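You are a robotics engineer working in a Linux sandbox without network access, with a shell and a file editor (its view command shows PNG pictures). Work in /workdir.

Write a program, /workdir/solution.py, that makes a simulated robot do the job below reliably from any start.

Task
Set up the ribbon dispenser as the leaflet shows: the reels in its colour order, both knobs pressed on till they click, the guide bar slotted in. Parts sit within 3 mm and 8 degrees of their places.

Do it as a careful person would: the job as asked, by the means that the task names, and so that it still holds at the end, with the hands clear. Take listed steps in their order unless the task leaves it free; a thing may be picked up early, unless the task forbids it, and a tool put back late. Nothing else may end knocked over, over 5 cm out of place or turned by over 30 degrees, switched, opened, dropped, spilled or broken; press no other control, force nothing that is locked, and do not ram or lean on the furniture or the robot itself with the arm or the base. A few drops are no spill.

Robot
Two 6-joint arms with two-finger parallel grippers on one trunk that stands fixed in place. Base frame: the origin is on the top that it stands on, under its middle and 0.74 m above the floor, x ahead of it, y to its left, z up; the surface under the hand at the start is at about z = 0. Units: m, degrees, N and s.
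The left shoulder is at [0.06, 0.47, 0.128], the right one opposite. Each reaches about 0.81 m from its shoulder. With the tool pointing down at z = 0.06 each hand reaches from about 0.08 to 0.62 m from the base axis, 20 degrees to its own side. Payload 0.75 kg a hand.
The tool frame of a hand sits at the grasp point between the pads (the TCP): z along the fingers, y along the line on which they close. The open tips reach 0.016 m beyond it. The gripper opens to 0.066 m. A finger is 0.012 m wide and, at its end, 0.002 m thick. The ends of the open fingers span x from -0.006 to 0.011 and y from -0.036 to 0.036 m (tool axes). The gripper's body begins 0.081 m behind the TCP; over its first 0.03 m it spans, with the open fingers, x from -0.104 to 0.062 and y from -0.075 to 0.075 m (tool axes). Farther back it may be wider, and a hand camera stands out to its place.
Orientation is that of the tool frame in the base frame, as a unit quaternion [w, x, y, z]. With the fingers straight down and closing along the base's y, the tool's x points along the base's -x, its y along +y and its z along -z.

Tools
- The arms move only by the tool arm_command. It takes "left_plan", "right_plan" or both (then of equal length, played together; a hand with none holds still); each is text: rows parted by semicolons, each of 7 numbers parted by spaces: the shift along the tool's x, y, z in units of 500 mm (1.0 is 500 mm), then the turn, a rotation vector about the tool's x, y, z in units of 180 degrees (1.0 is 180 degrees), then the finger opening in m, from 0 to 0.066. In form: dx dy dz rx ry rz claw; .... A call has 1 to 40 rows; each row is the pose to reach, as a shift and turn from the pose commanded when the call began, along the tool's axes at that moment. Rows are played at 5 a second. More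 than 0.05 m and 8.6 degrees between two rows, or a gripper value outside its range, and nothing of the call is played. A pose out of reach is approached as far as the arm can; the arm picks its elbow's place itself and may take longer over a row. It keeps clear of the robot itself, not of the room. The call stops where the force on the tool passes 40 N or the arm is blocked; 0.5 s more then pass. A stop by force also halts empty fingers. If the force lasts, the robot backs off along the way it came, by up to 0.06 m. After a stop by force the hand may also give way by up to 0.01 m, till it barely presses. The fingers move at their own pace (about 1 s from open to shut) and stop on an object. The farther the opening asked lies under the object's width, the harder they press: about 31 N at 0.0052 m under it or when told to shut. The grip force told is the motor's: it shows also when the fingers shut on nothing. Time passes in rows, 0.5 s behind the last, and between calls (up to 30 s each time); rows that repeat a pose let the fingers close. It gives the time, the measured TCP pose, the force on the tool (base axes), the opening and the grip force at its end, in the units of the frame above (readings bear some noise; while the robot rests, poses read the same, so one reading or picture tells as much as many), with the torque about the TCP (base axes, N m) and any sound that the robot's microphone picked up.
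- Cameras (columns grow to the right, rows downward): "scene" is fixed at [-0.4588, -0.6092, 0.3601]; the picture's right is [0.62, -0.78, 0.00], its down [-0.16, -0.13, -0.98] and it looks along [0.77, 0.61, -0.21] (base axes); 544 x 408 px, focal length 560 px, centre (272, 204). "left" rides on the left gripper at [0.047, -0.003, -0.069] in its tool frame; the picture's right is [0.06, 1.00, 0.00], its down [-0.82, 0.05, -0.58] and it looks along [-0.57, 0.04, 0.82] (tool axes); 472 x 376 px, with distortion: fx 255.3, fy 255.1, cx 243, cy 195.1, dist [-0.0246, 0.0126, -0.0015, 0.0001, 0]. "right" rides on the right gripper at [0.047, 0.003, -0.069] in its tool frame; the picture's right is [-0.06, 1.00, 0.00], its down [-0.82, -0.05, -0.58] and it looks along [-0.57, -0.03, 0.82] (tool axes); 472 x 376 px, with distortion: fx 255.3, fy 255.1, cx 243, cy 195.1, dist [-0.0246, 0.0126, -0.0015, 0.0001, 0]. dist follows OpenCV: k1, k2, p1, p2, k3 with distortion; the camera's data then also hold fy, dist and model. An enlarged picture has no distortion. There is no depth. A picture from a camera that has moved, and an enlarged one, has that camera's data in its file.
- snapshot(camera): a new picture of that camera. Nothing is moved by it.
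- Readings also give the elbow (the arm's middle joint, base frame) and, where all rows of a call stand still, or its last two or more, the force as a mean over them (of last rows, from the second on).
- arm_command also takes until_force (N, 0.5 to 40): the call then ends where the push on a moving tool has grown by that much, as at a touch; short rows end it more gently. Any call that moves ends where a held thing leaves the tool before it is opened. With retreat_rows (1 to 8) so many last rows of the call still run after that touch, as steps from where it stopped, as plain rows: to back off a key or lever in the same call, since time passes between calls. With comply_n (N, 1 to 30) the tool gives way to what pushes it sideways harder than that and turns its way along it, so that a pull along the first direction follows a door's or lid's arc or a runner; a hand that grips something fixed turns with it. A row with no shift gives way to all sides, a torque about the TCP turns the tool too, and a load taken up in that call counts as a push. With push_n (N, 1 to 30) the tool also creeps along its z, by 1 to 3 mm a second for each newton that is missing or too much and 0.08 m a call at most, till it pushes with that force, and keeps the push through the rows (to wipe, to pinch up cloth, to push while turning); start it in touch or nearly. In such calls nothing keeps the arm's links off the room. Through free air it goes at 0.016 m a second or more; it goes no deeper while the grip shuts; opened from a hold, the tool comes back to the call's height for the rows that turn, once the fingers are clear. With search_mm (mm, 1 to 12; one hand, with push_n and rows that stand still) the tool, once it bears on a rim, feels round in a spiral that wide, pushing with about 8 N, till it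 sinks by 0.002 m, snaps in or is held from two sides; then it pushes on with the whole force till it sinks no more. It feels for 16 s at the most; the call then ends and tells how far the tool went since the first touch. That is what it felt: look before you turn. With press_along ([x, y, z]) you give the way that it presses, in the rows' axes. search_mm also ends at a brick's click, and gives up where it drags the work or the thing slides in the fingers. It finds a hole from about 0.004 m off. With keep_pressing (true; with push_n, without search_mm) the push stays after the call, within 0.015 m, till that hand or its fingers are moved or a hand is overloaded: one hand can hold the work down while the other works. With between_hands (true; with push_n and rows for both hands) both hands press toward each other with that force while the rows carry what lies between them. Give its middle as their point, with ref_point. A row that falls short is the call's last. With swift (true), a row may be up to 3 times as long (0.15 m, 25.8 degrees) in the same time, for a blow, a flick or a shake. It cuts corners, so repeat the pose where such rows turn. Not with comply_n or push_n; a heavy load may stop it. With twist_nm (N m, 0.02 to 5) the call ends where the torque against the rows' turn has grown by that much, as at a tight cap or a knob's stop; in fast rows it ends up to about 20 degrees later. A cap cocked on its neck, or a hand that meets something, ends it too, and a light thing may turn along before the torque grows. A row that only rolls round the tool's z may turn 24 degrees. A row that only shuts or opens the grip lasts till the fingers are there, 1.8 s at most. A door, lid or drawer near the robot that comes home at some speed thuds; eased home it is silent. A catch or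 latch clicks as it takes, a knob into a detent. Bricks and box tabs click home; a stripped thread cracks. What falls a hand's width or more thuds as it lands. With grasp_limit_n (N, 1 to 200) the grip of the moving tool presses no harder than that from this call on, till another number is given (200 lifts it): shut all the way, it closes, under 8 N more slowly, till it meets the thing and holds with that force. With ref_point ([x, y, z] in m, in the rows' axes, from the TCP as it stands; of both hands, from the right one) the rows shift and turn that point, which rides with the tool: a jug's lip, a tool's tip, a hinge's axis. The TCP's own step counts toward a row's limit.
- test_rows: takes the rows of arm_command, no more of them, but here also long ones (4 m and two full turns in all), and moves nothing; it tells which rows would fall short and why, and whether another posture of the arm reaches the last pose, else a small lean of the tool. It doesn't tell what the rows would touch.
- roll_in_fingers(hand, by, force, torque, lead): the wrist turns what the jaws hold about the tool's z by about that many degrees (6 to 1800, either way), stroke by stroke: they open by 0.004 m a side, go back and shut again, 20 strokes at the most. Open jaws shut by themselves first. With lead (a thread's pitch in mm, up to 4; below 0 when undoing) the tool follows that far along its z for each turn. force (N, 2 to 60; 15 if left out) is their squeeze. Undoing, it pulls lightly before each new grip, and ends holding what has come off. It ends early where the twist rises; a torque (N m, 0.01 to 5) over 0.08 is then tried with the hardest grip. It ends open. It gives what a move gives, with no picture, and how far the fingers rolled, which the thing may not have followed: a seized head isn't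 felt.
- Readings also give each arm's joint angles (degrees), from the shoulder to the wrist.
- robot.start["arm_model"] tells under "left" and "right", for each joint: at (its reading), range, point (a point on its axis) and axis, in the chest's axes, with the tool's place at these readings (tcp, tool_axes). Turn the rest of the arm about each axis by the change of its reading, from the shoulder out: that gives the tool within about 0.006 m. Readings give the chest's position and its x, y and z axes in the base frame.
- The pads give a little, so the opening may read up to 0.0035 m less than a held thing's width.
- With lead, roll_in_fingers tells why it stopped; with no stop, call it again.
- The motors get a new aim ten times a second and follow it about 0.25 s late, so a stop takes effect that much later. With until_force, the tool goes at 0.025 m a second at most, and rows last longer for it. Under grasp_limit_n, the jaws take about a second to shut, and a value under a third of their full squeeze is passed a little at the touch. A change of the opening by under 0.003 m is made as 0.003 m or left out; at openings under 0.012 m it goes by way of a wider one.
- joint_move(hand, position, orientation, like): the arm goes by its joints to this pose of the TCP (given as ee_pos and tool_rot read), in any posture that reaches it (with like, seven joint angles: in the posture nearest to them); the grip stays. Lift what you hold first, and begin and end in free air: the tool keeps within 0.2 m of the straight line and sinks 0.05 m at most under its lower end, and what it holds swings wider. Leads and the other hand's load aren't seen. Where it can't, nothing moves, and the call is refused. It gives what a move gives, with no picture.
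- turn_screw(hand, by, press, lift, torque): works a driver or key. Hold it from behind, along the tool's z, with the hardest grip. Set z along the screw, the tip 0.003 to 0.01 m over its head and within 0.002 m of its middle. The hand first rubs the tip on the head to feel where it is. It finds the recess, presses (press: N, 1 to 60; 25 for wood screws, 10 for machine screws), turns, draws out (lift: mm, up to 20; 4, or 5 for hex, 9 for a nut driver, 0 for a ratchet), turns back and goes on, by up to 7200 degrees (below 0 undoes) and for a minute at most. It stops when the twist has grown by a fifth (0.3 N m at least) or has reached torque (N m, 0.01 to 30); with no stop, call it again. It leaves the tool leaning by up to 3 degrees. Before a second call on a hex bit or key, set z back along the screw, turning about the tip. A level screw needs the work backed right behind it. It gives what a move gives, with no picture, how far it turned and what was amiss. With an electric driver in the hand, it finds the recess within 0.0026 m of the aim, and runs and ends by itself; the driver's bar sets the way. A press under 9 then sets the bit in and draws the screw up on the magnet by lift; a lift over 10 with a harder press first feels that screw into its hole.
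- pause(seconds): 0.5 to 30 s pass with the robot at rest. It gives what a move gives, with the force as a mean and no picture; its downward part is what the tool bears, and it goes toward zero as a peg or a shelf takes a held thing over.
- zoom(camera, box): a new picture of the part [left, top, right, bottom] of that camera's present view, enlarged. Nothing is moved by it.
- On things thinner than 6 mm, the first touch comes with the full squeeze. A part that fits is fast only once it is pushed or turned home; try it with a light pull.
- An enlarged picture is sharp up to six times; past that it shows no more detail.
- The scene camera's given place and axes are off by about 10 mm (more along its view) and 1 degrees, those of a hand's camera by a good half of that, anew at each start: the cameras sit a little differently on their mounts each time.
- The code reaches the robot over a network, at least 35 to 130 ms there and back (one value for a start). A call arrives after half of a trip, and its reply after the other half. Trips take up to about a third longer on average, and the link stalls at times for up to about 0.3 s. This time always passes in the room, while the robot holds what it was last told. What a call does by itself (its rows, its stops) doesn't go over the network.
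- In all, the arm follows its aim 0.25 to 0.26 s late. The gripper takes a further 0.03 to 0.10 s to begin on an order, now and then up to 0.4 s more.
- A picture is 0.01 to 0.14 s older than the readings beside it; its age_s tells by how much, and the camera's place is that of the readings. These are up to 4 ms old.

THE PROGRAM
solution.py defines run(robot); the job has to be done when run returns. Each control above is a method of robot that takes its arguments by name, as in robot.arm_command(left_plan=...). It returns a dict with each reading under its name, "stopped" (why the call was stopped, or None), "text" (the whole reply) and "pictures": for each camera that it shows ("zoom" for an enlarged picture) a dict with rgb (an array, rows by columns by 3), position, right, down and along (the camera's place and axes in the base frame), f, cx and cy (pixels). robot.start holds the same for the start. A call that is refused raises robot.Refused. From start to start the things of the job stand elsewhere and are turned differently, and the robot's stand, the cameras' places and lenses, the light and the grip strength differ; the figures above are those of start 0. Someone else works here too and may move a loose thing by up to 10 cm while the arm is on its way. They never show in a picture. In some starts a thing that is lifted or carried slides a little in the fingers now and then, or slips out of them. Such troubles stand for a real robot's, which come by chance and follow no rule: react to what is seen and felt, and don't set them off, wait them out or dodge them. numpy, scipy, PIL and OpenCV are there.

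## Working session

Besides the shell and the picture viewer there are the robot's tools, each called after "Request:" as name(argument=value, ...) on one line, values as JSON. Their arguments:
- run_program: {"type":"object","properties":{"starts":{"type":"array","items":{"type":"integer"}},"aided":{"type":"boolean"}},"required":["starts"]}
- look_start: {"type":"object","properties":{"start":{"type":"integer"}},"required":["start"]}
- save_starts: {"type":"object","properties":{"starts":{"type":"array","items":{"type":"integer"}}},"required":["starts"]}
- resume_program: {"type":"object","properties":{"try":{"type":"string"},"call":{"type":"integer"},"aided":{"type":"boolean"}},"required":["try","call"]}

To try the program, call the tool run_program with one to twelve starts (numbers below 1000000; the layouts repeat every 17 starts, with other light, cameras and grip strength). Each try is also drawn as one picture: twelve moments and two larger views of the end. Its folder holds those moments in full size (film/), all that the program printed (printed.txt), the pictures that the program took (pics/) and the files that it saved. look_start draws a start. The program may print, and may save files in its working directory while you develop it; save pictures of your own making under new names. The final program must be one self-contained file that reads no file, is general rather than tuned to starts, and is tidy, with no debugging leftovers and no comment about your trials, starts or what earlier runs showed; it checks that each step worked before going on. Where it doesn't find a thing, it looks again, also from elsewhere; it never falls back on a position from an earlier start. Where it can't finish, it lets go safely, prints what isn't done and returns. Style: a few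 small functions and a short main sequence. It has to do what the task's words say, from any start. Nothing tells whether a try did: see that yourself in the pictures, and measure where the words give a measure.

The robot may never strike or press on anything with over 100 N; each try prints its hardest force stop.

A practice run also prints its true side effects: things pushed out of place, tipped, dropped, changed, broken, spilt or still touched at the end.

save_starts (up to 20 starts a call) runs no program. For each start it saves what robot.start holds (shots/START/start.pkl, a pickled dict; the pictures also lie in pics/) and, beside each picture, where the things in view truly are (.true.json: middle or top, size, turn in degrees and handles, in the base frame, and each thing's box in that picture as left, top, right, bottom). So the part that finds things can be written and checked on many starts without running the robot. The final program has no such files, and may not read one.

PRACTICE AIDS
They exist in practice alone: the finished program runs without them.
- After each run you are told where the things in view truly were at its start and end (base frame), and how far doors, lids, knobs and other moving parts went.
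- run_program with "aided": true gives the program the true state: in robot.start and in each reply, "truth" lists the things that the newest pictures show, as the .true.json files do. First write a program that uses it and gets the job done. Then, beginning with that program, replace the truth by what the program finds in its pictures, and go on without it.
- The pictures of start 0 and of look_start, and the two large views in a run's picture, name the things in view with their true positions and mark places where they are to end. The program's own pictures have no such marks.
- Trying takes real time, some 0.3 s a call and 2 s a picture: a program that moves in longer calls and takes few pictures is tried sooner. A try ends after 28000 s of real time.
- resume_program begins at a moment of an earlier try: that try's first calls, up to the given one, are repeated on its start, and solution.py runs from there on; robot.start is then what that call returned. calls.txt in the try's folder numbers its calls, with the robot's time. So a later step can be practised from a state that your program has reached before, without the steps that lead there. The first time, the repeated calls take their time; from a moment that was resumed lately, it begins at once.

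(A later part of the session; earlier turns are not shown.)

```bash
cd /workdir && cat src/e_arm.py src/f_cell.py
```

```text
# ---------------------------------------------------------------- driving an arm

OPEN = 0.066
SAG = np.radians([0.5, 0.162, 0.16, 0.7, 0.5, 0])
FLEX = np.radians([0, -0.02, 0, -0.3, -0.3, 0])
FRICTION, FRICTION_BY_LOAD = np.radians([[0.32, 0.21, 0.25, 0.12, 0.1, 0.3], [0, 0.07, 0.07, 0, 0, 0]])


class Arm:
    """One soft arm. Its angles and poses are the true ones: the readings with the errors found for them."""

    def __init__(self, robot, side, things):
        self.robot, self.side, self.things = robot, side, things
        self.shoulder = np.add(robot.start['chest position'], robot.start['arm_model'][side]['point'][1])
        self.errors, self.leads, self.gains = np.zeros(6), np.zeros((3, 6)), np.ones(3)
        self.heading, self.push, self.claw, self.held, self.in_hand = np.zeros(6, int), 0 * X, OPEN, None, None
        self.note(robot.start)
        picture = robot.start['pictures'][side]
        mount = inv(chain(self.shoulder, self.read)[0]) @ camera_of(picture)
        roots = Thing('fingers', fingers(self.width, 29, 39, grown=0.2), T=inv(mount))
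        views, tips = [View(picture, mount, [roots])], Thing('fingers', fingers(self.width, 0, 38), black)
        _, T = best_of(fit(views, tips, pose(off), spread(5, 0.5)) for off in product((-0.005, 0.005), repeat=3))
        self.mount = inv(fit(views, tips, pose(T[:3, 3]), spread(1, 0.5))[1]) @ mount
        self.first_mount, self.aim, self.clicks = self.mount, self.read, 0

    def note(self, reply):
        R = Rotation.from_quat(np.roll(reply[self.side + '_tool_rot'], -1)).as_matrix()
        self.read = joints_for(self.shoulder, pose(reply[self.side + '_ee_pos'], R))
        self.width = reply[self.side + '_gripper_width']

    def true(self, read):
        return read + self.errors + FLEX * own_load(read)

    @property
    def q(self):
        return self.true(self.read)

    @property
    def tool(self):
        return chain(self.shoulder, self.q)[0]

    def take_over(self):
        """Give the arm a known aim, a little above where it is."""
        aim = np.clip(self.read + np.radians([0, -4, 0, 0, 2, 0]), LOWEST, HIGHEST)
        T = chain(self.shoulder, aim)[0]
        quaternion = np.roll(Rotation.from_matrix(T[:3, :3]).as_quat(), 1)
        self.note(self.robot.joint_move(hand=self.side, position=T[:3, 3].tolist(), orientation=quaternion.tolist()))
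        self.aim = aim

    def aims(self, path):
        """What to command so that the joints follow the path in spite of their sag and friction."""
        here, aims = self.q, []
        for q in path:
            load, moving = own_load(q) - self.push @ jacobian(q)[:3], np.abs(q - here) > 0.05 * DEG
            self.heading = np.where(moving, np.sign(q - here), self.heading if aims else 0).astype(int)
            here = np.where(moving, q, here)
            lead = self.heading * (FRICTION + FRICTION_BY_LOAD * np.abs(load)) + self.leads[self.heading, range(6)]
            aims.append(np.clip(q - self.errors - (SAG + FLEX) * load + lead, LOWEST - 2 * DEG, HIGHEST + 2 * DEG))
        return aims

    def plan(self, aims):
        start = inv(chain(self.shoulder, self.aim)[0])
        steps = [start @ chain(self.shoulder, aim)[0] for aim in aims]
        rows = [(*step[:3, 3] / 0.5, *rotvec(step[:3, :3]) / np.pi, self.claw) for step in steps]
        return '; '.join(' '.join(f'{number:.6f}' for number in row) for row in rows)

    def line(self, T, pace=0.012):
        """Joint angles along the straight way to the pose T."""
        start = self.tool
        step = gap(start, T)
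        count = int(max(length(step[:3]) / pace, length(step[3:]) / (4 * DEG))) + 1
        return [joints_for(self.shoulder, nudged(start, step * (i + 1) / count)) for i in range(count)]

    def reach(self, T, within=np.inf, pace=0.012):
        """Go straight to the pose T. Where that misses by more than so many mm, come again with a run-up."""
        path = self.line(T, pace)
        run_up = joints_for(self.shoulder, nudged(T, 0.008 * unit((self.tool - T)[:3, 3])))
        for _ in range(4):
            play({self: path})
            miss = length((self.tool - T)[:3, 3]) / MM
            if miss > within + 8:
                raise Trouble(f'something is in the way of the {self.side} hand')
            if within < np.inf:
                self.leads[self.heading, range(6)] += 0.4 * (path[-1] - self.q) * np.abs(self.heading)
                self.leads = np.clip(self.leads, -0.5 * DEG, 0.5 * DEG)
                log('    miss', ((self.tool - T)[:3, 3] / MM).round(1), self.heading)  # dev
            if miss < within:
                break
            path = [run_up, run_up, (run_up + path[-1]) / 2, path[-1]]

    def grip(self, opening):
        self.claw = opening
        command({self: [self.aim] * 2})

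    def look(self):
        picture = self.robot.snapshot(camera=self.side)['pictures'][self.side]
        if self.held:
            self.held.pose = self.tool @ self.in_hand
        masks = [Thing('finger', [mask], T=inv(self.mount) @ pose(side * self.width / 2 * Y))
                 for side, mask in FINGER_MASKS.items()]
        view = View(picture, self.tool @ self.mount, masks, self.things, self.gains)
        view.arm, view.read = self, self.read
        return view

    def zoom(self, view, point, radius):
        """The present view of what lies around a point, enlarged if that is small in it."""
        half = view.focal[0] * radius / length(point - view.eye)
        if half > 105:
            return view
        middle = np.clip(view.project(point), half, view.size - half)
        reply = self.robot.zoom(camera=self.side, box=np.r_[middle - half, middle + half].astype(int).tolist())
        return View(reply['pictures']['zoom'], view.camera, view.masks, self.things, self.gains)

    def balls(self, q, opening=None):
        """Balls (x, y, z, radius) that cover the hand and the forearm at the joint angles q."""
        T, places, _ = chain(self.shoulder, q)
        apart = np.outer(np.sign(FINGER_BALLS[:, 1]), [0, (opening or self.width) / 2, 0, 0])
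        hand = np.vstack([FINGER_BALLS + apart, HAND_BALLS])
        forearm = np.linspace([*places[2], 0.048], [*places[3], 0.042], 7)
        return np.vstack([np.c_[apply(T, hand[:, :3]), hand[:, 3]], forearm])


def rows_needed(a, b):
    """How many rows the way between two sets of joint angles takes at the least."""
    step = gap(chain(0 * X, a)[0], chain(0 * X, b)[0])
    return max(length(step[:3]) / 0.048, length(step[3:]) / (8.3 * DEG))


def play(paths):
    """Move each arm along its path of joint angles, all in step."""
    arms, count = list(paths), max(map(len, paths.values())) + 1
    rows = [np.array([arm.aim for arm in arms])]
    for row in np.stack([arm.aims(path + path[-1:] * (count - len(path))) for arm, path in paths.items()], 1):
        rows += list(np.linspace(rows[-1], row, int(max(map(rows_needed, rows[-1], row))) + 2)[1:])
    for first in range(1, len(rows), 20):
        command(dict(zip(arms, np.stack(rows[first:first + 20], 1))))


def command(batch):
    first = next(iter(batch))
    reply = first.robot.arm_command(**{arm.side + '_plan': arm.plan(aims) for arm, aims in batch.items()})
    first.clicks += str(reply.get('heard')).count('snap')
    for arm, aims in batch.items():
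        arm.note(reply)
        arm.aim = arm.read if reply['stopped'] else aims[-1]
    if reply['stopped']:
        raise Trouble(reply['stopped'])


# ---------------------------------------------------------------- getting about

DOWN = np.diag([-1.0, 1, -1])


class Cell:
    """The two arms and all that is known to stand around them."""

    def __init__(self, robot):
        self.walls, self.stand = Thing('walls', WALLS, T=pose((0.7, 0.58, 0))), Thing('stand', STAND, wood)
        self.leaflet = Thing('leaflet', LEAFLET, wood, [LEAFLET_HULL])
        self.table = Thing('table', TABLE, T=pose())
        self.unseen = Thing('unseen space', [box((420, 700), (-290, 390), (0, 270))], T=pose())
        pitches, rolls = range(-90, 90, 10), range(0, 360, 10)
        self.reels = [Part(name + ' reel', REEL, tone, REEL_HULL, [(2, 9), pitches, [0]], rolls, (0, 180))
                      for name, tone in COLOURS.items()]
        self.knobs = [Part('knob', KNOB, brown, KNOB[0], [[10], pitches, [0]], rolls, [0]) for _ in range(2)]
        self.bar = Part('guide bar', BAR, brown, BAR[0], [[15], range(-40, 50, 10), range(-60, 61, 30)], (0, 180), (0, 180))
        self.things = [self.table, Thing('trunk', TRUNK, T=pose()), self.walls, self.leaflet,
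                       *self.parts, self.stand, self.unseen]
        self.arms = [Arm(robot, side, self.things) for side in ('left', 'right')]

    @property
    def parts(self):
        return [*self.reels, *self.knobs, self.bar]

    def other(self, arm):
        return self.arms[arm is self.arms[0]]

    def short_of_seat(self, part, distance):
        """The pose at which a part has so many mm still to go."""
        return self.stand.pose @ nudged(part.seat, -part.way * distance * MM)

    def seat_poses(self, part):
        """Where a part belongs, and where it is offered up before it goes there."""
        return [self.short_of_seat(part, distance) for distance in (0, part.depth + 10)]

    def off_seat(self, part):
        """How far a part is from its seat at its worse end: mm still to go, and mm aside."""
        seen = inv(self.stand.pose) @ part.pose
        ends = part.balls[[0, -1], :3]
        miss = (apply(part.seat, ends) - apply(seen, ends * np.sign(seen[0, 0] * part.seat[0, 0]))) / MM
        return max(miss @ part.way, key=abs), length(np.cross(miss, part.way)).max()

    def engaged(self, part):
        """Whether a part is on the rod or in the slots."""
        left, aside = (0, np.inf) if part.pose is None or part.seat is None else self.off_seat(part)
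        return aside < 4 and -8 < left < part.depth - 4

    def seated(self, part, margin=1.0):
        return self.engaged(part) and abs(self.off_seat(part)[0]) < part.slack + margin

    def shift_stand(self, T):
        """Note a new pose of the stand, and of all that it carries."""
        for part in self.parts:
            if self.engaged(part) and all(part is not arm.held for arm in self.arms):
                part.pose = T @ np.linalg.solve(self.stand.pose, part.pose)
        self.stand.pose = T

    def clearance(self, balls, but=()):
        return min(thing.clearance(balls) for thing in self.things if thing.pose is not None and thing not in but)

    def room_at(self, arm, T, but=()):
        """How far the hand stays from everything at the pose T; -inf if the arm cannot get there."""
        q, slack = ease(arm, T)
        return self.clearance(arm.balls(q), but) if slack > 0 else -np.inf


def ease(arm, T):
    """The joint angles for a pose, and how many degrees the tightest joint has left (below 0: out of reach)."""
    q = joints_for(arm.shoulder, T)
    return q, np.minimum(q - arm.errors - LOWEST, HIGHEST - q + arm.errors).min() / DEG


def apart(balls, others):
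    return (length(balls[:, None, :3] - others[:, :3]) - balls[:, 3:] - others[:, 3]).min()


def paced(corners):
    """Joint angles a row apart along the corners, slowing at the end."""
    fine = np.vstack([np.linspace(a, b, int(np.abs(b - a).max() / (6 * DEG)) + 2) for a, b in zip(corners, corners[1:])])
    run = np.r_[0, np.cumsum([rows_needed(a, b) for a, b in zip(fine, fine[1:])])] / 0.85
    marks = np.r_[np.linspace(0, max(run[-1] - 0.3, 0), int(run[-1] + 0.7) + 1)[1:], run[-1]]
    return list(np.stack([np.interp(marks, run, angles) for angles in fine.T], 1))


def route(cell, arm, goal):
    """A path to the joint angles goal that keeps the arm and its load clear, raised and drawn in as needed."""
    def raised(q, height, inward=0.0):
        T = chain(arm.shoulder, q)[0]
        shift = max(height - T[2, 3], 0) * Z + inward * unit((arm.shoulder - T[:3, 3]) * [1, 1, 0])
        return np.clip(joints_for(arm.shoulder, nudged(T, shift)), LOWEST, HIGHEST)

    def room_at(q):
        balls = arm.balls(q)
        if arm.held:
            load = apply(chain(arm.shoulder, q)[0] @ arm.in_hand, arm.held.balls[:, :3])
            balls = np.vstack([balls, np.c_[load, arm.held.balls[:, 3]]])
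        return min(cell.clearance(balls, [arm.held]), apart(balls, others))

    start, others, tried = arm.q, cell.other(arm).balls(cell.other(arm).q), []
    first, last = room_at(start), room_at(goal)
    for inward, height in product((0, 0.12), (0, 0.16, 0.22, 0.28, 0.34)):
        middle = raised((start + goal) / 2, height, inward)
        path = paced([start, raised(start, height), middle, raised(goal, height), goal])
        away = 0.004 * np.arange(len(path)) - 0.002
        wanted = np.minimum(0.02, np.minimum(first + away, last + away[::-1]))
        tried.append((min(room_at(q) - least for q, least in zip(path, wanted)), path))
        if tried[-1][0] >= 0:
            break
    spare, path = best_of(tried)
    if spare < -0.012:
        raise Trouble(f'no clear way for the {arm.side} arm')
    return path


def travel(cell, goals):
    paths = {arm: route(cell, arm, joints_for(arm.shoulder, T)) for arm, T in goals.items()}
    play(paths)
    for arm, path in paths.items():
        if np.abs(arm.aim + SAG * own_load(arm.q) - arm.read).max() > 1.8 * DEG:
            log('RESYNC', arm.side, ((arm.aim + SAG * own_load(arm.q) - arm.read) / DEG).round(1))  # dev
            arm.take_over()
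            play({arm: path[-1:]})


def mirrored(arm, x, y, z, yaw, pitch):
    """A pose given for the left hand, as it is for this arm."""
    side = np.sign(arm.shoulder[1])
    return pose((x, side * y, z), turn(Z * side * yaw * DEG) @ DOWN @ turn(Y * pitch * DEG))


def park(cell, *arms):
    goals = {arm: mirrored(arm, 0.28, 0.36, 0.32, -45, 0) for arm in arms}
    goals = {arm: T for arm, T in goals.items() if length(gap(arm.tool, T)[:3]) > 0.03}
    if goals:
        travel(cell, goals)


def viewpoint(arm, point, distance, yaw, lean, sway, sight=17):
    """The pose from which the camera sees a point above the fingers. Angles are in degrees from the arm's plane."""
    x, y, _ = point - arm.shoulder
    R = turn(Z * np.arctan2(y, x)) @ turn(np.array([sway, -lean, 0]) * DEG) @ turn(Z * yaw * DEG) @ DOWN
    tilted = R @ turn(Y * sight * DEG)
    return pose(point - distance * R[:, 2] - tilted @ arm.mount[:3, 3], tilted)
```

```bash
cd /workdir && cat src/g_see.py
```

```text
# ---------------------------------------------------------------- finding things

CELL = 0.004
GROUND = np.stack(np.meshgrid(np.arange(-0.1, 0.76, CELL), np.arange(-0.68, 0.72, CELL), 0, indexing='ij'), -1)[:, :, 0]


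def overhead(views, thing, height):
    """A map of a thing's colour on a level, as the mean of all the views that show each place."""
    points = GROUND + height * Z
    tones = np.array([sample(view.tone(thing.tone), view.project(points)) for view in views])
    some, plan = tones.max(0) > 0.3, np.zeros(points.shape[:2], np.float32)
    weights = np.array([view.shows(points[some], thing) * (view.eye[2] / length(points[some] - view.eye)) ** 4
                        for view in views])
    plan[some] = (weights * tones[:, some]).sum(0) / (weights.sum(0) + 0.2)
    return plan


def rectangles(plan, size, count, rim=0.016):
    """The poses, best first, at which a rectangle of that size stands out most from its rim on a map."""
    span = int((length(np.array(size)) / 2 + rim) / CELL) + 1
    x, y = np.mgrid[-span:span + 1, -span:span + 1] * CELL
    yaws, scores = np.radians(np.arange(0, 180, 4)), []
    for yaw in yaws:
        out = np.maximum(np.abs(x * np.cos(yaw) + y * np.sin(yaw)) - size[0] / 2,
                         np.abs(y * np.cos(yaw) - x * np.sin(yaw)) - size[1] / 2)
        inside, around = out <= 0, (out > 0) & (out < rim)
        scores.append(cv2.filter2D(plan, -1, inside / inside.sum() - around / around.sum(), borderType=cv2.BORDER_CONSTANT))
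    score, which = np.max(scores, 0), np.argmax(scores, 0)
    for _ in range(count):
        at = np.unravel_index(score.argmax(), score.shape)
        yield pose(GROUND[at], turn(Z * yaws[which[at]]))
        score[length(GROUND - GROUND[at]) < 0.03] = -1


def swung(view, T, angle):
    """Likely nudges of a thing at T, as it appears when the wrist is off by about that many degrees."""
    nudges = spread(4, angle)
    nudges[:3, 3:] = np.cross(nudges[3:, 3:].T, T[:3, 3] - apply(view.camera @ inv(view.arm.mount), -HAND * Z)).T
    return nudges


def search_stand(views, stand, tilt):
    plan = overhead(views, stand, 0.02) * (length(GROUND - [0.28, 0.05, 0]) < 0.3)
    guesses = [T @ pose(R=turn(Z * flip)) for T in rectangles(plan, (0.228, 0.122), 4) for flip in (0, np.pi)]
    return best_of(fit(views, stand, T, spread((6, 6, 3 * tilt), (tilt, tilt, 2))) for T in guesses)


def sighting(view, thing, T):
    """Where a thing's edge points lie in a picture: the points in its own frame, their pixels and their normals."""
    points, normals, _ = outline(view, thing, T, 50)
    return view, thing, apply(inv(T), points), view.project(points), normals


def sight_stand(cell):
    """Look at the stand from several sides with each hand."""
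    sightings = []
    for arm in cell.arms:
        park(cell, cell.other(arm))
        guess, before = pose((0.28, 0.05, 0)), len(sightings)
        for yaw, lean, sway in ((0, 15, 0), (-65, 30, -15), (-130, 10, 15), (0, 38, 0), (130, 25, -15), (65, 10, 20)):
            poses = (viewpoint(arm, apply(guess, 0.04 * Z), 0.36 / np.cos(np.hypot(more, sway) * DEG), yaw, more, sway)
                     for more in range(lean, 60, 5))
            for spot in [T for T in poses if cell.room_at(arm, T) > 0.02][:1]:
                travel(cell, {arm: spot})
                view = arm.look()
                quality, T = fit([view], cell.stand, guess, swung(view, guess, 2.5))
                if quality < 0.55:
                    quality, T = search_stand([view], cell.stand, 3)
                quality, T = fit([view], cell.stand, T, spread(4, 1.5))
                if quality > 0.5:
                    guess = T
                    sightings.append(sighting(view, cell.stand, T))
        if len(sightings) < before + 3:
            raise Trouble(f'the {arm.side} camera did not see the stand often enough')
    cell.stand.pose = guess
    return sightings


def calibrate(cell, sightings):
    """Find the errors of the joints' readings and the cameras' mounts with which all sightings agree."""
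    def misses(x):
        for arm, (errors, shift) in zip(cell.arms, x[:24].reshape(2, 2, 6)):
            arm.errors, arm.mount = errors, nudged(pose(), shift) @ arm.first_mount
        for thing, (*place, yaw) in zip(things, x[24:].reshape(-1, 3)):
            thing.pose = pose((*place, 0), turn(Z * yaw))
        found = [x[:24] / likely]
        for view, thing, points, pixels, normals in sightings:
            relocate(view)
            found.append(((view.project(apply(thing.pose, points)) - pixels) * normals).sum(1) / 2)
        return np.concatenate(found)

    things = list({thing: 0 for _, thing, *_ in sightings})
    likely = np.tile(np.r_[[2 * DEG] * 6, np.diag(spread(0.6, 0.4))], 2)
    start = [np.r_[arm.errors, np.zeros(6)] for arm in cell.arms]
    start += [(*thing.pose[:2, 3], np.arctan2(thing.pose[1, 0], thing.pose[0, 0])) for thing in things]
    result = least_squares(misses, np.concatenate(start), loss='soft_l1', x_scale=0.01, ftol=1e-4)
    log('calibration', len(sightings), result.fun[24:].std().round(2))  # dev
    if np.mean(np.abs(misses(result.x)) > 2) > 0.1:
        raise Trouble('the sightings do not agree')


def relocate(view):
    view.camera = chain(view.arm.shoulder, view.arm.true(view.read))[0] @ view.arm.mount


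def balance(arm, views):
    """Set a camera's colour gains so that the commonest colour, the table's, comes out as its bluish grey."""
    points, views = GROUND[::3, ::3].reshape(-1, 3), [view for view in views if view.arm is arm]
    logs = np.log(5 + np.vstack([sample(view.rgb, view.project(points)[None])[0, view.shows(points)] for view in views]))
    counts = cv2.GaussianBlur(np.histogram2d(*(logs[:, ::2] - logs[:, 1:2]).T, 100, [(-0.5, 0.5)] * 2)[0], (0, 0), 1.5)
    red, blue = np.array(np.unravel_index(counts.argmax(), counts.shape)) / 100 - 0.495
    gains = np.exp([-0.07 - red, 0, 0.04 - blue], dtype=np.float32)
    arm.gains = arm.gains * gains
    for view in views:
        view.rgb *= gains


def find_board(cell, arm, views):
    """Add the board on an arm's side to the cell. Returns sightings of it."""
    board, own = Thing('board', BOARD, wood, BOARD + RAILS), [view for view in views if view.arm is arm]
    guesses = rectangles(np.minimum(overhead(own, board, 0.015), 0.7) ** 2, (0.27, 0.22), 4)
    quality, T = best_of(fit(own, board, T, spread((10, 10, 2), (0.5, 0.5, 2))) for T in guesses)
    if quality < 0.25:
        return []
    board.pose = T
    cell.things.append(board)
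    fits = [fit([view], board, T, swung(view, T, 1)) for view in views]
    return [sighting(view, board, seen) for view, (quality, seen) in zip(views, fits) if quality > 0.6]


def find_leaflet(views, leaflet):
    guesses = [pose((x, y, 0)) for x in np.arange(0.38, 0.6, 0.04) for y in np.arange(-0.08, 0.2, 0.08)]
    _, T = best_of(fit(views, leaflet, T, spread((20, 25, 2), (0.3, 0.3, 3))) for T in guesses)
    return best_of(fit(views, leaflet, nudged(T, np.r_[off, 0]), spread(5, 0.5))
                   for off in product((-0.01, 0.01), repeat=2))


def find_walls(views, leaflet):
    """The corner of the room: the leaflet stands at the back wall, and the table's colour ends at the left one."""
    wide = (overhead(views, Thing('table', TABLE, bluish), 0) > 0.4).sum(0) > 25
    return pose((leaflet.pose[0, 3] + 0.21, GROUND[0, wide, 1].max(initial=0.58), 0))


def read_order(view, leaflet, reels):
    """The reels from left to right as the leaflet's picture from above has them, its guide bar being in front."""
    _, T = fit([view], leaflet, leaflet.pose, spread(3, 0.5))
    page = np.stack(np.meshgrid(0, np.arange(-110, -206, -1), np.arange(30, 100), indexing='ij'), -1)[0] * MM
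    points = apply(T @ PAGE, page)
    plans = [sample(view.tone(reel.tone), view.project(points)) * view.shows(points, leaflet) for reel in reels]
    rows = np.array([cv2.GaussianBlur(plan, (0, 0), 3).max(1) for plan in plans])
    if rows.max(1).min() > 0.3 and np.diff(np.sort(rows.argmax(1))).min() > 5:
        return [reels[i] for i in np.argsort(rows.argmax(1))]


def blobs(views, part, size, count):
    """Places, best first, where a patch of a part's colour and about that size stands out."""
    heights = (0.013, 0.028, 0.043, ROD_Z * MM)
    plans = [overhead(views, part, height) for height in heights]
    scores = np.array([cv2.GaussianBlur(plan, (0, 0), 0.3 * size / CELL) - 0.7 * cv2.GaussianBlur(plan, (0, 0), size / CELL)
                       for plan in plans])
    for _ in range(count):
        level, *at = np.unravel_index(scores.argmax(), scores.shape)
        if scores.max() > 0.1:
            yield GROUND[*at] + heights[level] * Z
        scores[:, length(GROUND - GROUND[*at]) < 0.6 * size] = 0


def filled(views, part, T):
    """How much of a part's outline at the pose T is filled with its colour."""
    points = apply(T, np.vstack([part.hulls[0].points * share for share in (0.2, 0.4, 0.6, 0.8)]))
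    tones = [sample(view.tone(part.tone), view.project(points)[None])[0, view.shows(points, part)] for view in views]
    return np.concatenate(tones).sum() / (sum(map(len, tones)) + 3)


def weigh(views, part, guess, nudges):
    """Fit a part in the nearest views. Returns how well its edges and its colour agree with them, and its pose."""
    views = [view for view in views if view.shows(apply(guess, part.hulls[0].points), part).any()]
    views = sorted(views, key=lambda view: length(view.eye - guess[:3, 3]))[:4]
    quality, T = fit(views, part, guess, nudges)
    T = T @ pose(R=turn(-X * rotvec(guess[:3, :3].T @ T[:3, :3])))
    return quality and quality * filled(views, part, T), T


def pointing(place, yaw, rise):
    return pose(place, turn(Z * yaw * DEG) @ turn(Y * -rise * DEG))


def guess_bar(views, bar):
    for height, roll in ((0.028, 0), (0.013, 0), (0.003, 90), (0.018, 90), (0.027, 90), (0.055, 0)):
        for T in rectangles(overhead(views, bar, height), (0.2, 0.016), 1):
            yield weigh(views, bar, pose(height * Z) @ T @ pose(R=turn(X * roll * DEG)), spread(6, 2))[1]


def guess_round(views, part):
    axes = [(yaw, 0) for yaw in range(0, 180, 30)] + [(yaw, 50) for yaw in range(0, 360, 60)] + [(0, 90)]
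    for place in blobs(views, part, 1.5 * part.radius, 8):
        yield best_of(weigh(views, part, pointing(place, *axis), spread(5, 12)) for axis in axes)[1]


def search(cell, views, part):
    """Look for a part wherever there is room for it, however it lies."""
    found = []
    for guess in (guess_round if part.round else guess_bar)(views, part):
        quality, T = weigh(views, part, guess, spread(2, 5 if part.round else 1))
        if cell.clearance(np.r_[T[:3, 3], 0][None]) > (0.005 if part.round else -0.004):
            found.append((quality, T))
        if best_of(found)[0] > (0.35 if part.round else 0.6):
            break
    return best_of(found)


SURVEY = ((0.42, 0.38, 0.31, 0, 12), (0.26, 0.25, 0.32, 0, 15), (0.33, 0.2, 0.32, -90, 8),
          (0.38, 0.35, 0.32, -90, 14), (0.36, 0.46, 0.32, -90, 16))
SECOND_SURVEY = ((0.46, 0.44, 0.3, -45, 10), (0.42, 0.3, 0.32, 30, -10), (0.27, 0.14, 0.3, -30, 10),
                 (0.2, 0.16, 0.3, -120, 0), (0.27, 0.36, 0.3, -150, 10))


def look_around(cell, spots):
    views = []
    park(cell, *cell.arms)
    for spot in spots:
        travel(cell, {arm: mirrored(arm, *spot) for arm in cell.arms})
        views += [arm.look() for arm in cell.arms]
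    return views


def follow(views, part):
    """Find a part again near where it was. Returns whether it is there."""
    quality, T = (0, None) if part.pose is None else weigh(views, part, part.pose, spread(6, 4) * part.freedom)
    if quality > 0.35:
        part.pose = T
    return quality > 0.35


def find_parts(cell, views, parts):
    """Note where the parts are, with no pose for those that the views do not show."""
    lost = [part for part in parts if not follow(views, part)]
    for part in lost:
        part.pose = None
    for part in lost:
        quality, T = search(cell, views, part)
        log('found', part.name, '%.2f' % quality, T is not None and T[:3, [3, 0]].T.ravel())  # dev
        part.pose = T if quality > 0.2 else None


def see_stand(cell, view, slack):
    quality, T = fit([view], cell.stand, cell.stand.pose, spread(slack, slack / 3))
    log('  stand', '%.2f' % quality, (gap(cell.stand.pose, T) / U6).round(1), show=[(cell.stand, T)])  # dev
    if quality < 0.25:
        raise Trouble('the stand is not where it was')
    cell.shift_stand(T)


def get_bearings(cell):
    """Calibrate the arms and the cameras, and find everything on the table."""
    sightings = sight_stand(cell)
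    calibrate(cell, sightings)
    views = look_around(cell, SURVEY)
    for arm in cell.arms:
        balance(arm, views)
    calibrate(cell, sightings + [seen for arm in cell.arms for seen in find_board(cell, arm, views)])
    quality, cell.leaflet.pose = find_leaflet(views, cell.leaflet)
    if quality < 0.2:
        raise Trouble('the leaflet was not found')
    cell.walls.pose, cell.unseen.pose = find_walls(views, cell.leaflet), None
    find_parts(cell, views, [*cell.reels, cell.bar, *cell.knobs])


def looks_at(cell, point, distance, angles, arms=None):
    """Views of a point at each set of viewpoint angles that an arm can take up, the nearest arm first."""
    for angle in angles:
        for arm in arms or sorted(cell.arms, key=lambda arm: length(arm.shoulder - point)):
            spot = viewpoint(arm, point, distance, *angle)
            if cell.room_at(arm, spot, [arm.held]) > 0.015:
                park(cell, cell.other(arm))
                travel(cell, {arm: spot})
                yield arm.look()
                break


def locate(cell, part):
    """Look at a loose part and its neighbours from close by, as they may have rolled or been moved."""
    views = []
    for view in looks_at(cell, part.pose[:3, 3], 0.27, [(0, 15, 0), (-60, 0, -20), (60, 0, 20), (0, 40, 0), (0, -20, 0)]):
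        views.append(view)
        if part in [loose for loose in cell.parts if not cell.engaged(loose) and follow([view], loose)]:
            return
    find_parts(cell, views, [part])
    if part.pose is None:
        raise Trouble(f'the {part.name} is gone from where it was')


def view_stand(cell):
    """A view of the whole stand from above and before it."""
    def angles(arm):
        x, y, _ = middle - arm.shoulder
        x, y, _ = cell.stand.pose[:3, 1] @ turn(Z * np.arctan2(y, x))
        return [(np.arctan2(y, x) / DEG + yaw, lean * x, lean * y, 8) for lean in (30, 15, 0) for yaw in (0, 180)]

    middle = apply(cell.stand.pose, 0.06 * Z)
    for arm in sorted(cell.arms, key=lambda arm: length(arm.tool[:3, 3] - middle)):
        for view in looks_at(cell, middle, 0.29, angles(arm), [arm]):
            return arm.zoom(view, middle, 0.115)
    raise Trouble('no camera gets above the stand')


def inspect(cell):
    """Measure how far each part on the stand is from its seat, and look there for those that are missing."""
    view = view_stand(cell)
    see_stand(cell, view, 3)
    for part in cell.parts:
        nudges = np.c_[spread(0.7, 0.4), np.r_[cell.stand.pose[:3, :3] @ part.way * 1.5 * MM, 0 * X]]
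        if not (part.pose is None or cell.engaged(part)) and part not in cell.reels:  # dev
            log('  absent', part.name, '%.2f' % weigh([view], part, cell.short_of_seat(part, 0), nudges)[0])  # dev
        if part.pose is None or cell.engaged(part):
            guesses = [cell.short_of_seat(part, far) for far in np.arange(0, part.depth, 4)]
            if part is cell.bar:
                guesses[1:] = [cell.short_of_seat(part, part.depth / 2) @ pose(R=turn(Y * tilt)) for tilt in (-0.1, 0.1)]
            quality, T = best_of(weigh([view], part, guess, nudges) for guess in guesses if filled([view], part, guess) > 0.4)
            part.pose = T if quality > (0.3 if part.pose is None else 0.15) else None
            log('  inspect', part.name, '%.2f' % quality, part.pose is not None and np.round(cell.off_seat(part), 1), show=[(part, T)])  # dev


def examine(cell, knob):
    """Make out which way a knob's hole faces, from a close look at one of its ends."""
    place, axes = knob.pose[:3, 3], [(yaw, 0) for yaw in range(0, 360, 30)] + [(0, 90), (0, -90)]
    for view in looks_at(cell, place, 0.19, [(0, 40, 0), (90, 0, 35), (-90, 0, -35), (0, -25, 0), (0, 20, 25), (0, 20, -25)]):
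        views = [view.arm.zoom(view, place, 0.03)]
        _, T = best_of(weigh(views, knob, pointing(place, *axis), spread(4, 10)) for axis in axes)
        away, facing = sorted((weigh(views, knob, T @ pose(R=turn(Z * flip)), spread(2, 5)) for flip in (0, np.pi)),
                              key=lambda end: end[1][:3, 0] @ (view.eye - place))
        views[0].things = []
        hole, _ = fit(views, Thing('hole', HOLE, brown), facing[1], spread(0.3, 1))
        quality, T = facing if hole > 0.33 else away
        log('  examine %.2f %.2f hole %.2f' % (facing[0], away[0], hole), T[:3, 0] @ unit(view.eye - place), show=[(knob, T)])  # dev
        if quality > 0.4 and abs(T[:3, 0] @ unit(view.eye - place)) > 0.3:
            knob.pose = T
            return
    raise Trouble('the hole of the knob was not found')


def read_leaflet(cell):
    """Give each part its seat on the stand, the reels in the leaflet's order."""
    def on_rod(part, end, x, slack):
        part.seat = pose(np.array([end * x, ROD_Y, ROD_Z]) * MM, turn(Z * np.pi * (end > 0)))
        part.way, part.depth, part.slack = -end * X, ROD_END + 11.2 - x, slack

    picture = apply(cell.leaflet.pose @ PAGE, (0, -0.155, 0.06))
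    views = looks_at(cell, picture, 0.3, [(-40, 40, -20), (-40, 30, 0), (0, 45, -30), (0, 20, 0)])
    order = next(filter(None, (read_order(view, cell.leaflet, cell.reels) for view in views)), None)
    if order is None:
        raise Trouble('the leaflet could not be read')
    for end, reels, knob in zip((-1, 1), (order[2::-1], order[3:]), cell.knobs):
        on_rod(knob, end, KNOB_X, 3)
        for rank, reel in enumerate(reels):
            on_rod(reel, end, REEL_PITCH * (rank + 1), 0.9)
    cell.bar.seat = pose(np.array([0, SLOT_Y, SLOT_FLOOR + 13]) * MM)
    cell.bar.way, cell.bar.depth, cell.bar.slack = -Z, SLOT_TOP - SLOT_FLOOR, 2
    cell.reels.sort(key=lambda reel: abs(reel.seat[0, 3]))


def look_again(cell, spots):
    """Look over the whole table for the stand and the loose parts."""
    views, T = look_around(cell, spots), cell.stand.pose
    level = pointing(T[:3, 3] * [1, 1, 0], np.arctan2(T[1, 0], T[0, 0]) / DEG, 0)
    cell.shift_stand(best_of([fit(views, cell.stand, level, spread((6, 6, 1), (0.3, 0.3, 2))),
                              search_stand(views, cell.stand, 0.3)])[1])
    inspect(cell)
    find_parts(cell, views, [part for part in (*cell.reels, cell.bar, *cell.knobs) if not cell.engaged(part)])
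```

```bash
cd /workdir && cat src/h_plan.py src/i_do.py
```

```text
# ---------------------------------------------------------------- choosing grips

def backed(T, distance):
    """The tool pose T drawn back, half way between straight up and along the fingers."""
    return nudged(T, unit(Z - T[:3, 2]) * distance)


def tightness(cell, arm, part, angles):
    """A cost that grows as the hand comes near other things at any of these joint angles."""
    balls = np.vstack([arm.balls(q, part.opening) for q in angles] + [arm.balls(angles[0], part.width)])
    balls[balls[:, 3] > 0.014, 3] += 0.008
    rooms = np.array([thing.clearance(balls) for thing in cell.things if thing.pose is not None and thing is not part])
    return (np.maximum(7 - rooms / MM, 0) ** 2).sum() / 16


def best_turn(cell, arm, part, hold, poses, limit):
    """The least cost at which an arm holds a part so at all these poses, and the turn of the part that it takes."""
    options, best = [], (limit, None)
    for turned in part.turns[(poses[0] @ part.turns @ inv(hold))[:, 2, 2] < -0.45]:
        tools = [T @ turned @ inv(hold) for T in poses]
        cost = (np.arccos(min(-tools[0][2, 2], 1)) / (45 * DEG)) ** 2
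        if cost < limit:
            angles, slacks = zip(*(ease(arm, T) for T in tools + [backed(tools[-1], far) for far in (0.015, 0.035, 0.06)]))
            if min(slacks) > 0:
                strain = max(3 * ramp(-q[2] / DEG, 10, 58) ** 2 + (q[5] / 4) ** 2 for q in angles)
                options.append((cost + strain + max(1.5 - min(slacks) / 8, 0) ** 2, turned, angles))
    for cost, turned, angles in sorted(options, key=lambda option: option[0]):
        if cost < best[0]:
            best = min(best, (cost + tightness(cell, arm, part, angles), turned), key=lambda option: option[0])
    return best


def grips(cell, part, poses, choices=None, limit=15):
    """(cost, arm, hold, turn) for each way to hold a part at these poses, best first. choices are earlier such grips."""
    if choices is None:
        choices = [((np.arccos(abs(hold[0, 0])) / (50 * DEG)) ** 2 + length(hold[:3, 3]) / 0.04, arm, hold, None)
                   for arm in cell.arms for hold in part.holds]
    found = []
    for cost, arm, hold, _ in choices:
        if cost < limit and length(poses[0][:3, 3] - arm.shoulder) < 0.78:
            more, turned = best_turn(cell, arm, part, hold, poses, limit - cost)
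            found += [(cost + more, arm, hold, turned)] * (turned is not None)
    return sorted(found, key=lambda grip: grip[0])


def pressing_holds(cell):
    """For each knob an arm and the knob's pose before its closed fingertips, with room between the hands."""
    def ways(knob):
        T = cell.short_of_seat(knob, 0)
        return [(cost, arm, hold @ inv(turned), arm.balls(joints_for(arm.shoulder, T @ turned @ inv(hold))))
                for cost, arm, hold, turned in grips(cell, knob, [T, cell.short_of_seat(knob, 10)], choices)]

    choices = [((45 - lean) / 20, arm, pointing((tip * MM, 0, 0.016), yaw, lean) @ pose(0.0114 * X), None)
               for arm in cell.arms for tip, yaw in ((8.2, 0), (-2, 180)) for lean in range(20, 50, 5)]
    for a, b in sorted(product(*map(ways, cell.knobs)), key=lambda pair: pair[0][0] + pair[1][0]):
        if a[1] is not b[1] and apart(a[3], b[3]) > 0.04:
            log('press', a[0], b[0], a[2][:3, 0], b[2][:3, 0])  # dev
            return a[1:3], b[1:3]
    raise Trouble('the two knobs cannot be pressed at once')


def resting_places(cell, part):
    """(cost, pose) for the ways in which a part can stand or lie on the table with room around it."""
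    stances = [turn(Z * yaw * DEG) for yaw in range(0, 360 // part.flips, 30)] + [turn(Y * np.pi / 2)] * (part in cell.reels)
    for x, y, R in product(np.arange(0.1, 0.55, 0.04), np.arange(-0.44, 0.45, 0.04), stances):
        T = pose((x, y, -(part.hulls[0].points @ R[2]).min()), R)
        room = cell.clearance(np.c_[apply(T, part.balls[:, :3]), part.balls[:, 3]], [cell.table, part])
        if room > 0.018:
            yield 1.5 * ramp(room, 0.06, 0.018) + length(T[:3, 3] - cell.stand.pose[:3, 3]), T


def choose_move(cell, part):
    """The arm, hold and turn with which to take a part, and where to set it down if it needs a second grip."""
    takes, gives = grips(cell, part, [part.pose]), grips(cell, part, cell.seat_poses(part))
    if not takes or not gives:
        raise Trouble(f'no grip on the {part.name}')
    best, chosen, stop = 28, None, None
    for direct in grips(cell, part, cell.seat_poses(part), takes)[:1]:
        best, chosen = direct[0] - 1, direct
    for cost, T in sorted(resting_places(cell, part), key=lambda place: place[0]) if best > takes[0][0] else []:
        for put in grips(cell, part, [T], takes[:10], best - cost - gives[0][0])[:1]:
            retake = min([10] + [grip[0] for grip in grips(cell, part, [T], gives[:8], best - cost - put[0])])
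            if cost + put[0] + retake < best:
                best, chosen, stop = cost + put[0] + retake, put, T
    if chosen is None:
        raise Trouble(f'no way to move the {part.name}')
    log('move', part.name, chosen[1].side, 'cost %.1f' % best, 'pitch %.0f' % (np.arctan2(chosen[2][0, 2], chosen[2][0, 0]) / DEG), stop is not None and stop[:3, 3])  # dev
    return *next(take[1:] for take in takes if take[1] is chosen[1] and take[2] is chosen[2]), stop


# ---------------------------------------------------------------- handling parts

def grasp(cell, arm, part, hold, turned):
    """Close in on a part by eye and grip it."""
    arm.claw = min(part.opening + 0.016, OPEN)
    travel(cell, {arm: backed(part.pose @ turned @ inv(hold), 0.06)})
    for distance, slack in ((0.028, 6), (0, 2)):
        view = arm.zoom(arm.look(), part.pose[:3, 3], part.radius + 3 * slack * MM)
        quality, T = weigh([view], part, part.pose, spread(slack, slack) * part.freedom)
        log('  see', '%.2f' % quality, (gap(part.pose, T) / U6).round(1), show=[(part, T)])  # dev
        if quality < 0.22 or length(gap(part.pose, T)[:3]) > 2.5 * slack * MM:
            raise Trouble(f'the {part.name} is not where it was')
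        part.pose, arm.claw = T, arm.claw if distance else part.opening
        arm.reach(backed(T @ turned @ inv(hold), distance), within=4 if distance else 2)
    arm.grip(0)
    log('  grip', arm.width, (gap(T @ turned @ inv(hold), arm.tool) / U6).round(1))  # dev
    if abs(arm.width + 0.002 - part.width) > 0.003 + part.width / 10:
        raise Trouble(f'the grip on the {part.name} failed')
    arm.held, arm.in_hand = part, nudged(hold @ inv(turned), (inv(arm.tool) @ T - hold)[:3, 3] * [1, 0, 1])


def take(cell, arm, part, hold, turned):
    grasp(cell, arm, part, hold, turned)
    arm.reach(nudged(arm.tool, 0.05 * Z))
    check_hold(arm)


def check_hold(arm):
    """See how the held part now sits in the fingers. Returns the view."""
    view, part = arm.look(), arm.held
    views = [arm.zoom(view, part.pose[:3, 3], part.radius + 0.008)]
    still = weigh(views, part, part.pose, spread(0.1, 0.1))[0] + (0.06 if part.round else 0.03), part.pose
    quality, T = best_of([still, weigh(views, part, part.pose, spread(2, 4))])
    if quality < 0.4:
        guesses = [arm.tool @ nudged(arm.in_hand, np.r_[0 * X, Y * pitch * DEG]) for pitch in (-20, 0, 20)]
        quality, T = best_of([(quality, T)] + [weigh(views, part, guess, spread(4, 8)) for guess in guesses])
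    log('  hold', '%.2f' % quality, (gap(arm.in_hand, inv(arm.tool) @ T) / U6).round(1), show=[(part, T)])  # dev
    if quality < 0.2:
        raise Trouble(f'the {part.name} does not sit in the fingers')
    part.pose, arm.in_hand = T, inv(arm.tool) @ T
    return view


def let_go(arm):
    part, arm.held = arm.held, None
    part.pose = arm.tool @ arm.in_hand
    arm.grip(part.opening)
    arm.reach(backed(arm.tool, 0.06))


def carry(cell, arm, poses):
    """Bring the held part over the last of its poses, turned so that it can go to them all."""
    _, turned = best_turn(cell, arm, arm.held, arm.in_hand, poses, 30)
    if turned is None:
        raise Trouble(f'the {arm.held.name} cannot be brought there as it is held')
    arm.in_hand = arm.in_hand @ inv(turned)
    travel(cell, {arm: backed(poses[-1] @ inv(arm.in_hand), 0.06)})


def set_down(cell, arm, T):
    carry(cell, arm, [T])
    check_hold(arm)
    arm.reach(nudged(T, 0.005 * Z) @ inv(arm.in_hand), within=1.5)
    arm.reach(nudged(arm.tool, ((T - arm.tool @ arm.in_hand)[2, 3] - 0.0005) * Z))
    let_go(arm)


def fetch(cell, part):
    """Get a part into a hand that can fit it, by way of the table if it needs a new grip. Returns the arm."""
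    for _ in range(4):
        locate(cell, part)
        if part in cell.knobs:
            examine(cell, part)
        arm, hold, turned, stop = choose_move(cell, part)
        park(cell, cell.other(arm))
        take(cell, arm, part, hold, turned)
        if stop is None:
            return arm
        set_down(cell, arm, stop)
    raise Trouble(f'no good grip on the {part.name}')


# ---------------------------------------------------------------- fitting parts

def watch(cell, arm, slack=1.5):
    """See the held part and the stand in one picture. Returns how far the part is from its seat."""
    see_stand(cell, check_hold(arm), slack)
    log('  off', np.round(cell.off_seat(arm.held), 1))  # dev
    return cell.off_seat(arm.held)


def bring(cell, arm, distance, **how):
    """Move the held part to where it has so many mm still to go."""
    arm.reach(cell.short_of_seat(arm.held, distance) @ inv(arm.in_hand), **how)


def line_up(cell, arm):
    """Bring the held part just short of its first touch, in line with its way in."""
    for within in (1.1, 1.1, 1.3, 1.3, 1.6, 1.6, 2, 2):
        bring(cell, arm, arm.held.depth + 14)
        watch(cell, arm)
        for ahead in (8, 2.5):
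            bring(cell, arm, arm.held.depth + ahead, within=5)
        if watch(cell, arm, 1)[1] < within:
            return
    raise Trouble(f'the {arm.held.name} could not be lined up')


def thread(cell, arm):
    """Ease the lined-up part onto the rod."""
    for push in (7, 10):
        bring(cell, arm, arm.held.depth - push, pace=0.003)
        if watch(cell, arm)[1] > 1.5 or cell.engaged(arm.held):
            return


def slide_home(cell, arm):
    """Slide the held part along the rod to its seat, making up for what friction holds back."""
    left, extra = watch(cell, arm)[0], 0
    for _ in range(10):
        if abs(left) < arm.held.slack:
            return
        goal = max(left - 30, 4) if left > 9 else 0
        bring(cell, arm, goal - extra, pace=0.006)
        left = watch(cell, arm)[0]
        extra = np.clip(extra + 0.6 * (left - goal), -3, 4)


def rock(cell, arm, distance):
    """Lower the held bar till it has so many mm to go, rocking it so that neither end stays caught."""
    start, shares = arm.tool, np.linspace(0, 1, 25)[1:]
    step = gap(start, cell.short_of_seat(arm.held, distance) @ inv(arm.in_hand))
    sways = np.sin(np.outer(shares, [6, 8, 0]) * np.pi) * [3, 1.2, 0] * MM @ cell.stand.pose[:3, :3].T
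    play({arm: [joints_for(arm.shoulder, nudged(nudged(start, share * step), sway)) for share, sway in zip(shares, sways)]})
    arm.held.pose = arm.tool @ arm.in_hand
    log('  rock', distance, np.round(cell.off_seat(arm.held), 1), Rec.it.last[arm.side + '_force'])  # dev
    arm.look()  # dev


def engage(cell, arm):
    """Get the held part onto the rod or into the slots, starting afresh where it sticks."""
    carry(cell, arm, cell.seat_poses(arm.held))
    watch(cell, arm, 3)
    for _ in range(4):
        line_up(cell, arm)
        if arm.held.round:
            thread(cell, arm)
        else:
            rock(cell, arm, 11)
        if cell.engaged(arm.held):
            return
    raise Trouble(f'the {arm.held.name} did not go in')


def regrasp(cell, part):
    """Grip a part that is on its way to its seat. Returns the arm."""
    for _, arm, hold, turned in grips(cell, part, [part.pose, cell.short_of_seat(part, 0)], limit=30):
        park(cell, cell.other(arm))
        grasp(cell, arm, part, hold, turned)
        return arm
    raise Trouble(f'no grip on the {part.name}')


def place(cell, part):
    """Put a part into its seat, unless it is there."""
    for _ in range(3):
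        if cell.seated(part):
            return
        if part.pose is None:
            raise Trouble(f'the {part.name} has not been found')
        if cell.engaged(part):
            arm = regrasp(cell, part)
        else:
            arm = fetch(cell, part)
            engage(cell, arm)
        if part.round:
            slide_home(cell, arm)
        else:
            rock(cell, arm, -4)
        let_go(arm)
        inspect(cell)
        save(cell)  # dev
    if not cell.seated(part):
        raise Trouble(f'the {part.name} does not stay in its seat')


def share_knobs(cell):
    """The knobs are alike, so give each end of the rod the one that is nearer to it."""
    def distance(knobs):
        return sum(length((cell.short_of_seat(knob, 0) - other.pose)[:3, 3]) ** 0.5
                   for knob, other in zip(cell.knobs, knobs) if other.pose is not None)

    a, b = cell.knobs
    if distance([b, a]) < distance([a, b]):
        a.pose, b.pose = b.pose, a.pose


def clicked(cell):
    return sum(arm.clicks for arm in cell.arms) >= len(cell.knobs)


def press_knobs(cell):
    """Press the knobs against each other with the fingertips, harder and harder, till both have clicked."""
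    def tools(distance):
        return {arm: cell.short_of_seat(knob, distance) @ inv(hold) for knob, (arm, hold) in zip(cell.knobs, holds)}

    def press(force, distance=0):
        for knob, (arm, _) in zip(cell.knobs, holds):
            arm.push = force * cell.stand.pose[:3, :3] @ knob.way
        play({arm: arm.line(T, 0.004) for arm, T in tools(distance).items()})
        log('F', force, *[(gap(T, arm.tool) / U6).round(1) for arm, T in tools(0).items()], Rec.it.last['left_force'], Rec.it.last['right_force'])  # dev

    holds = pressing_holds(cell)
    park(cell, *cell.arms)
    for arm, T in tools(10).items():
        arm.claw = 0
        travel(cell, {arm: backed(T, 0.06)})
        arm.reach(T, within=4)
    for force in range(0, 40, 3):
        press(force)
        if clicked(cell):
            break
    for force in (force + 3, force / 2, 0):
        press(force)
    press(0, 10)
    for arm in cell.arms:
        arm.reach(backed(arm.tool, 0.06))
        arm.claw = OPEN
    if not clicked(cell):
        raise Trouble('the knobs did not both click')
```

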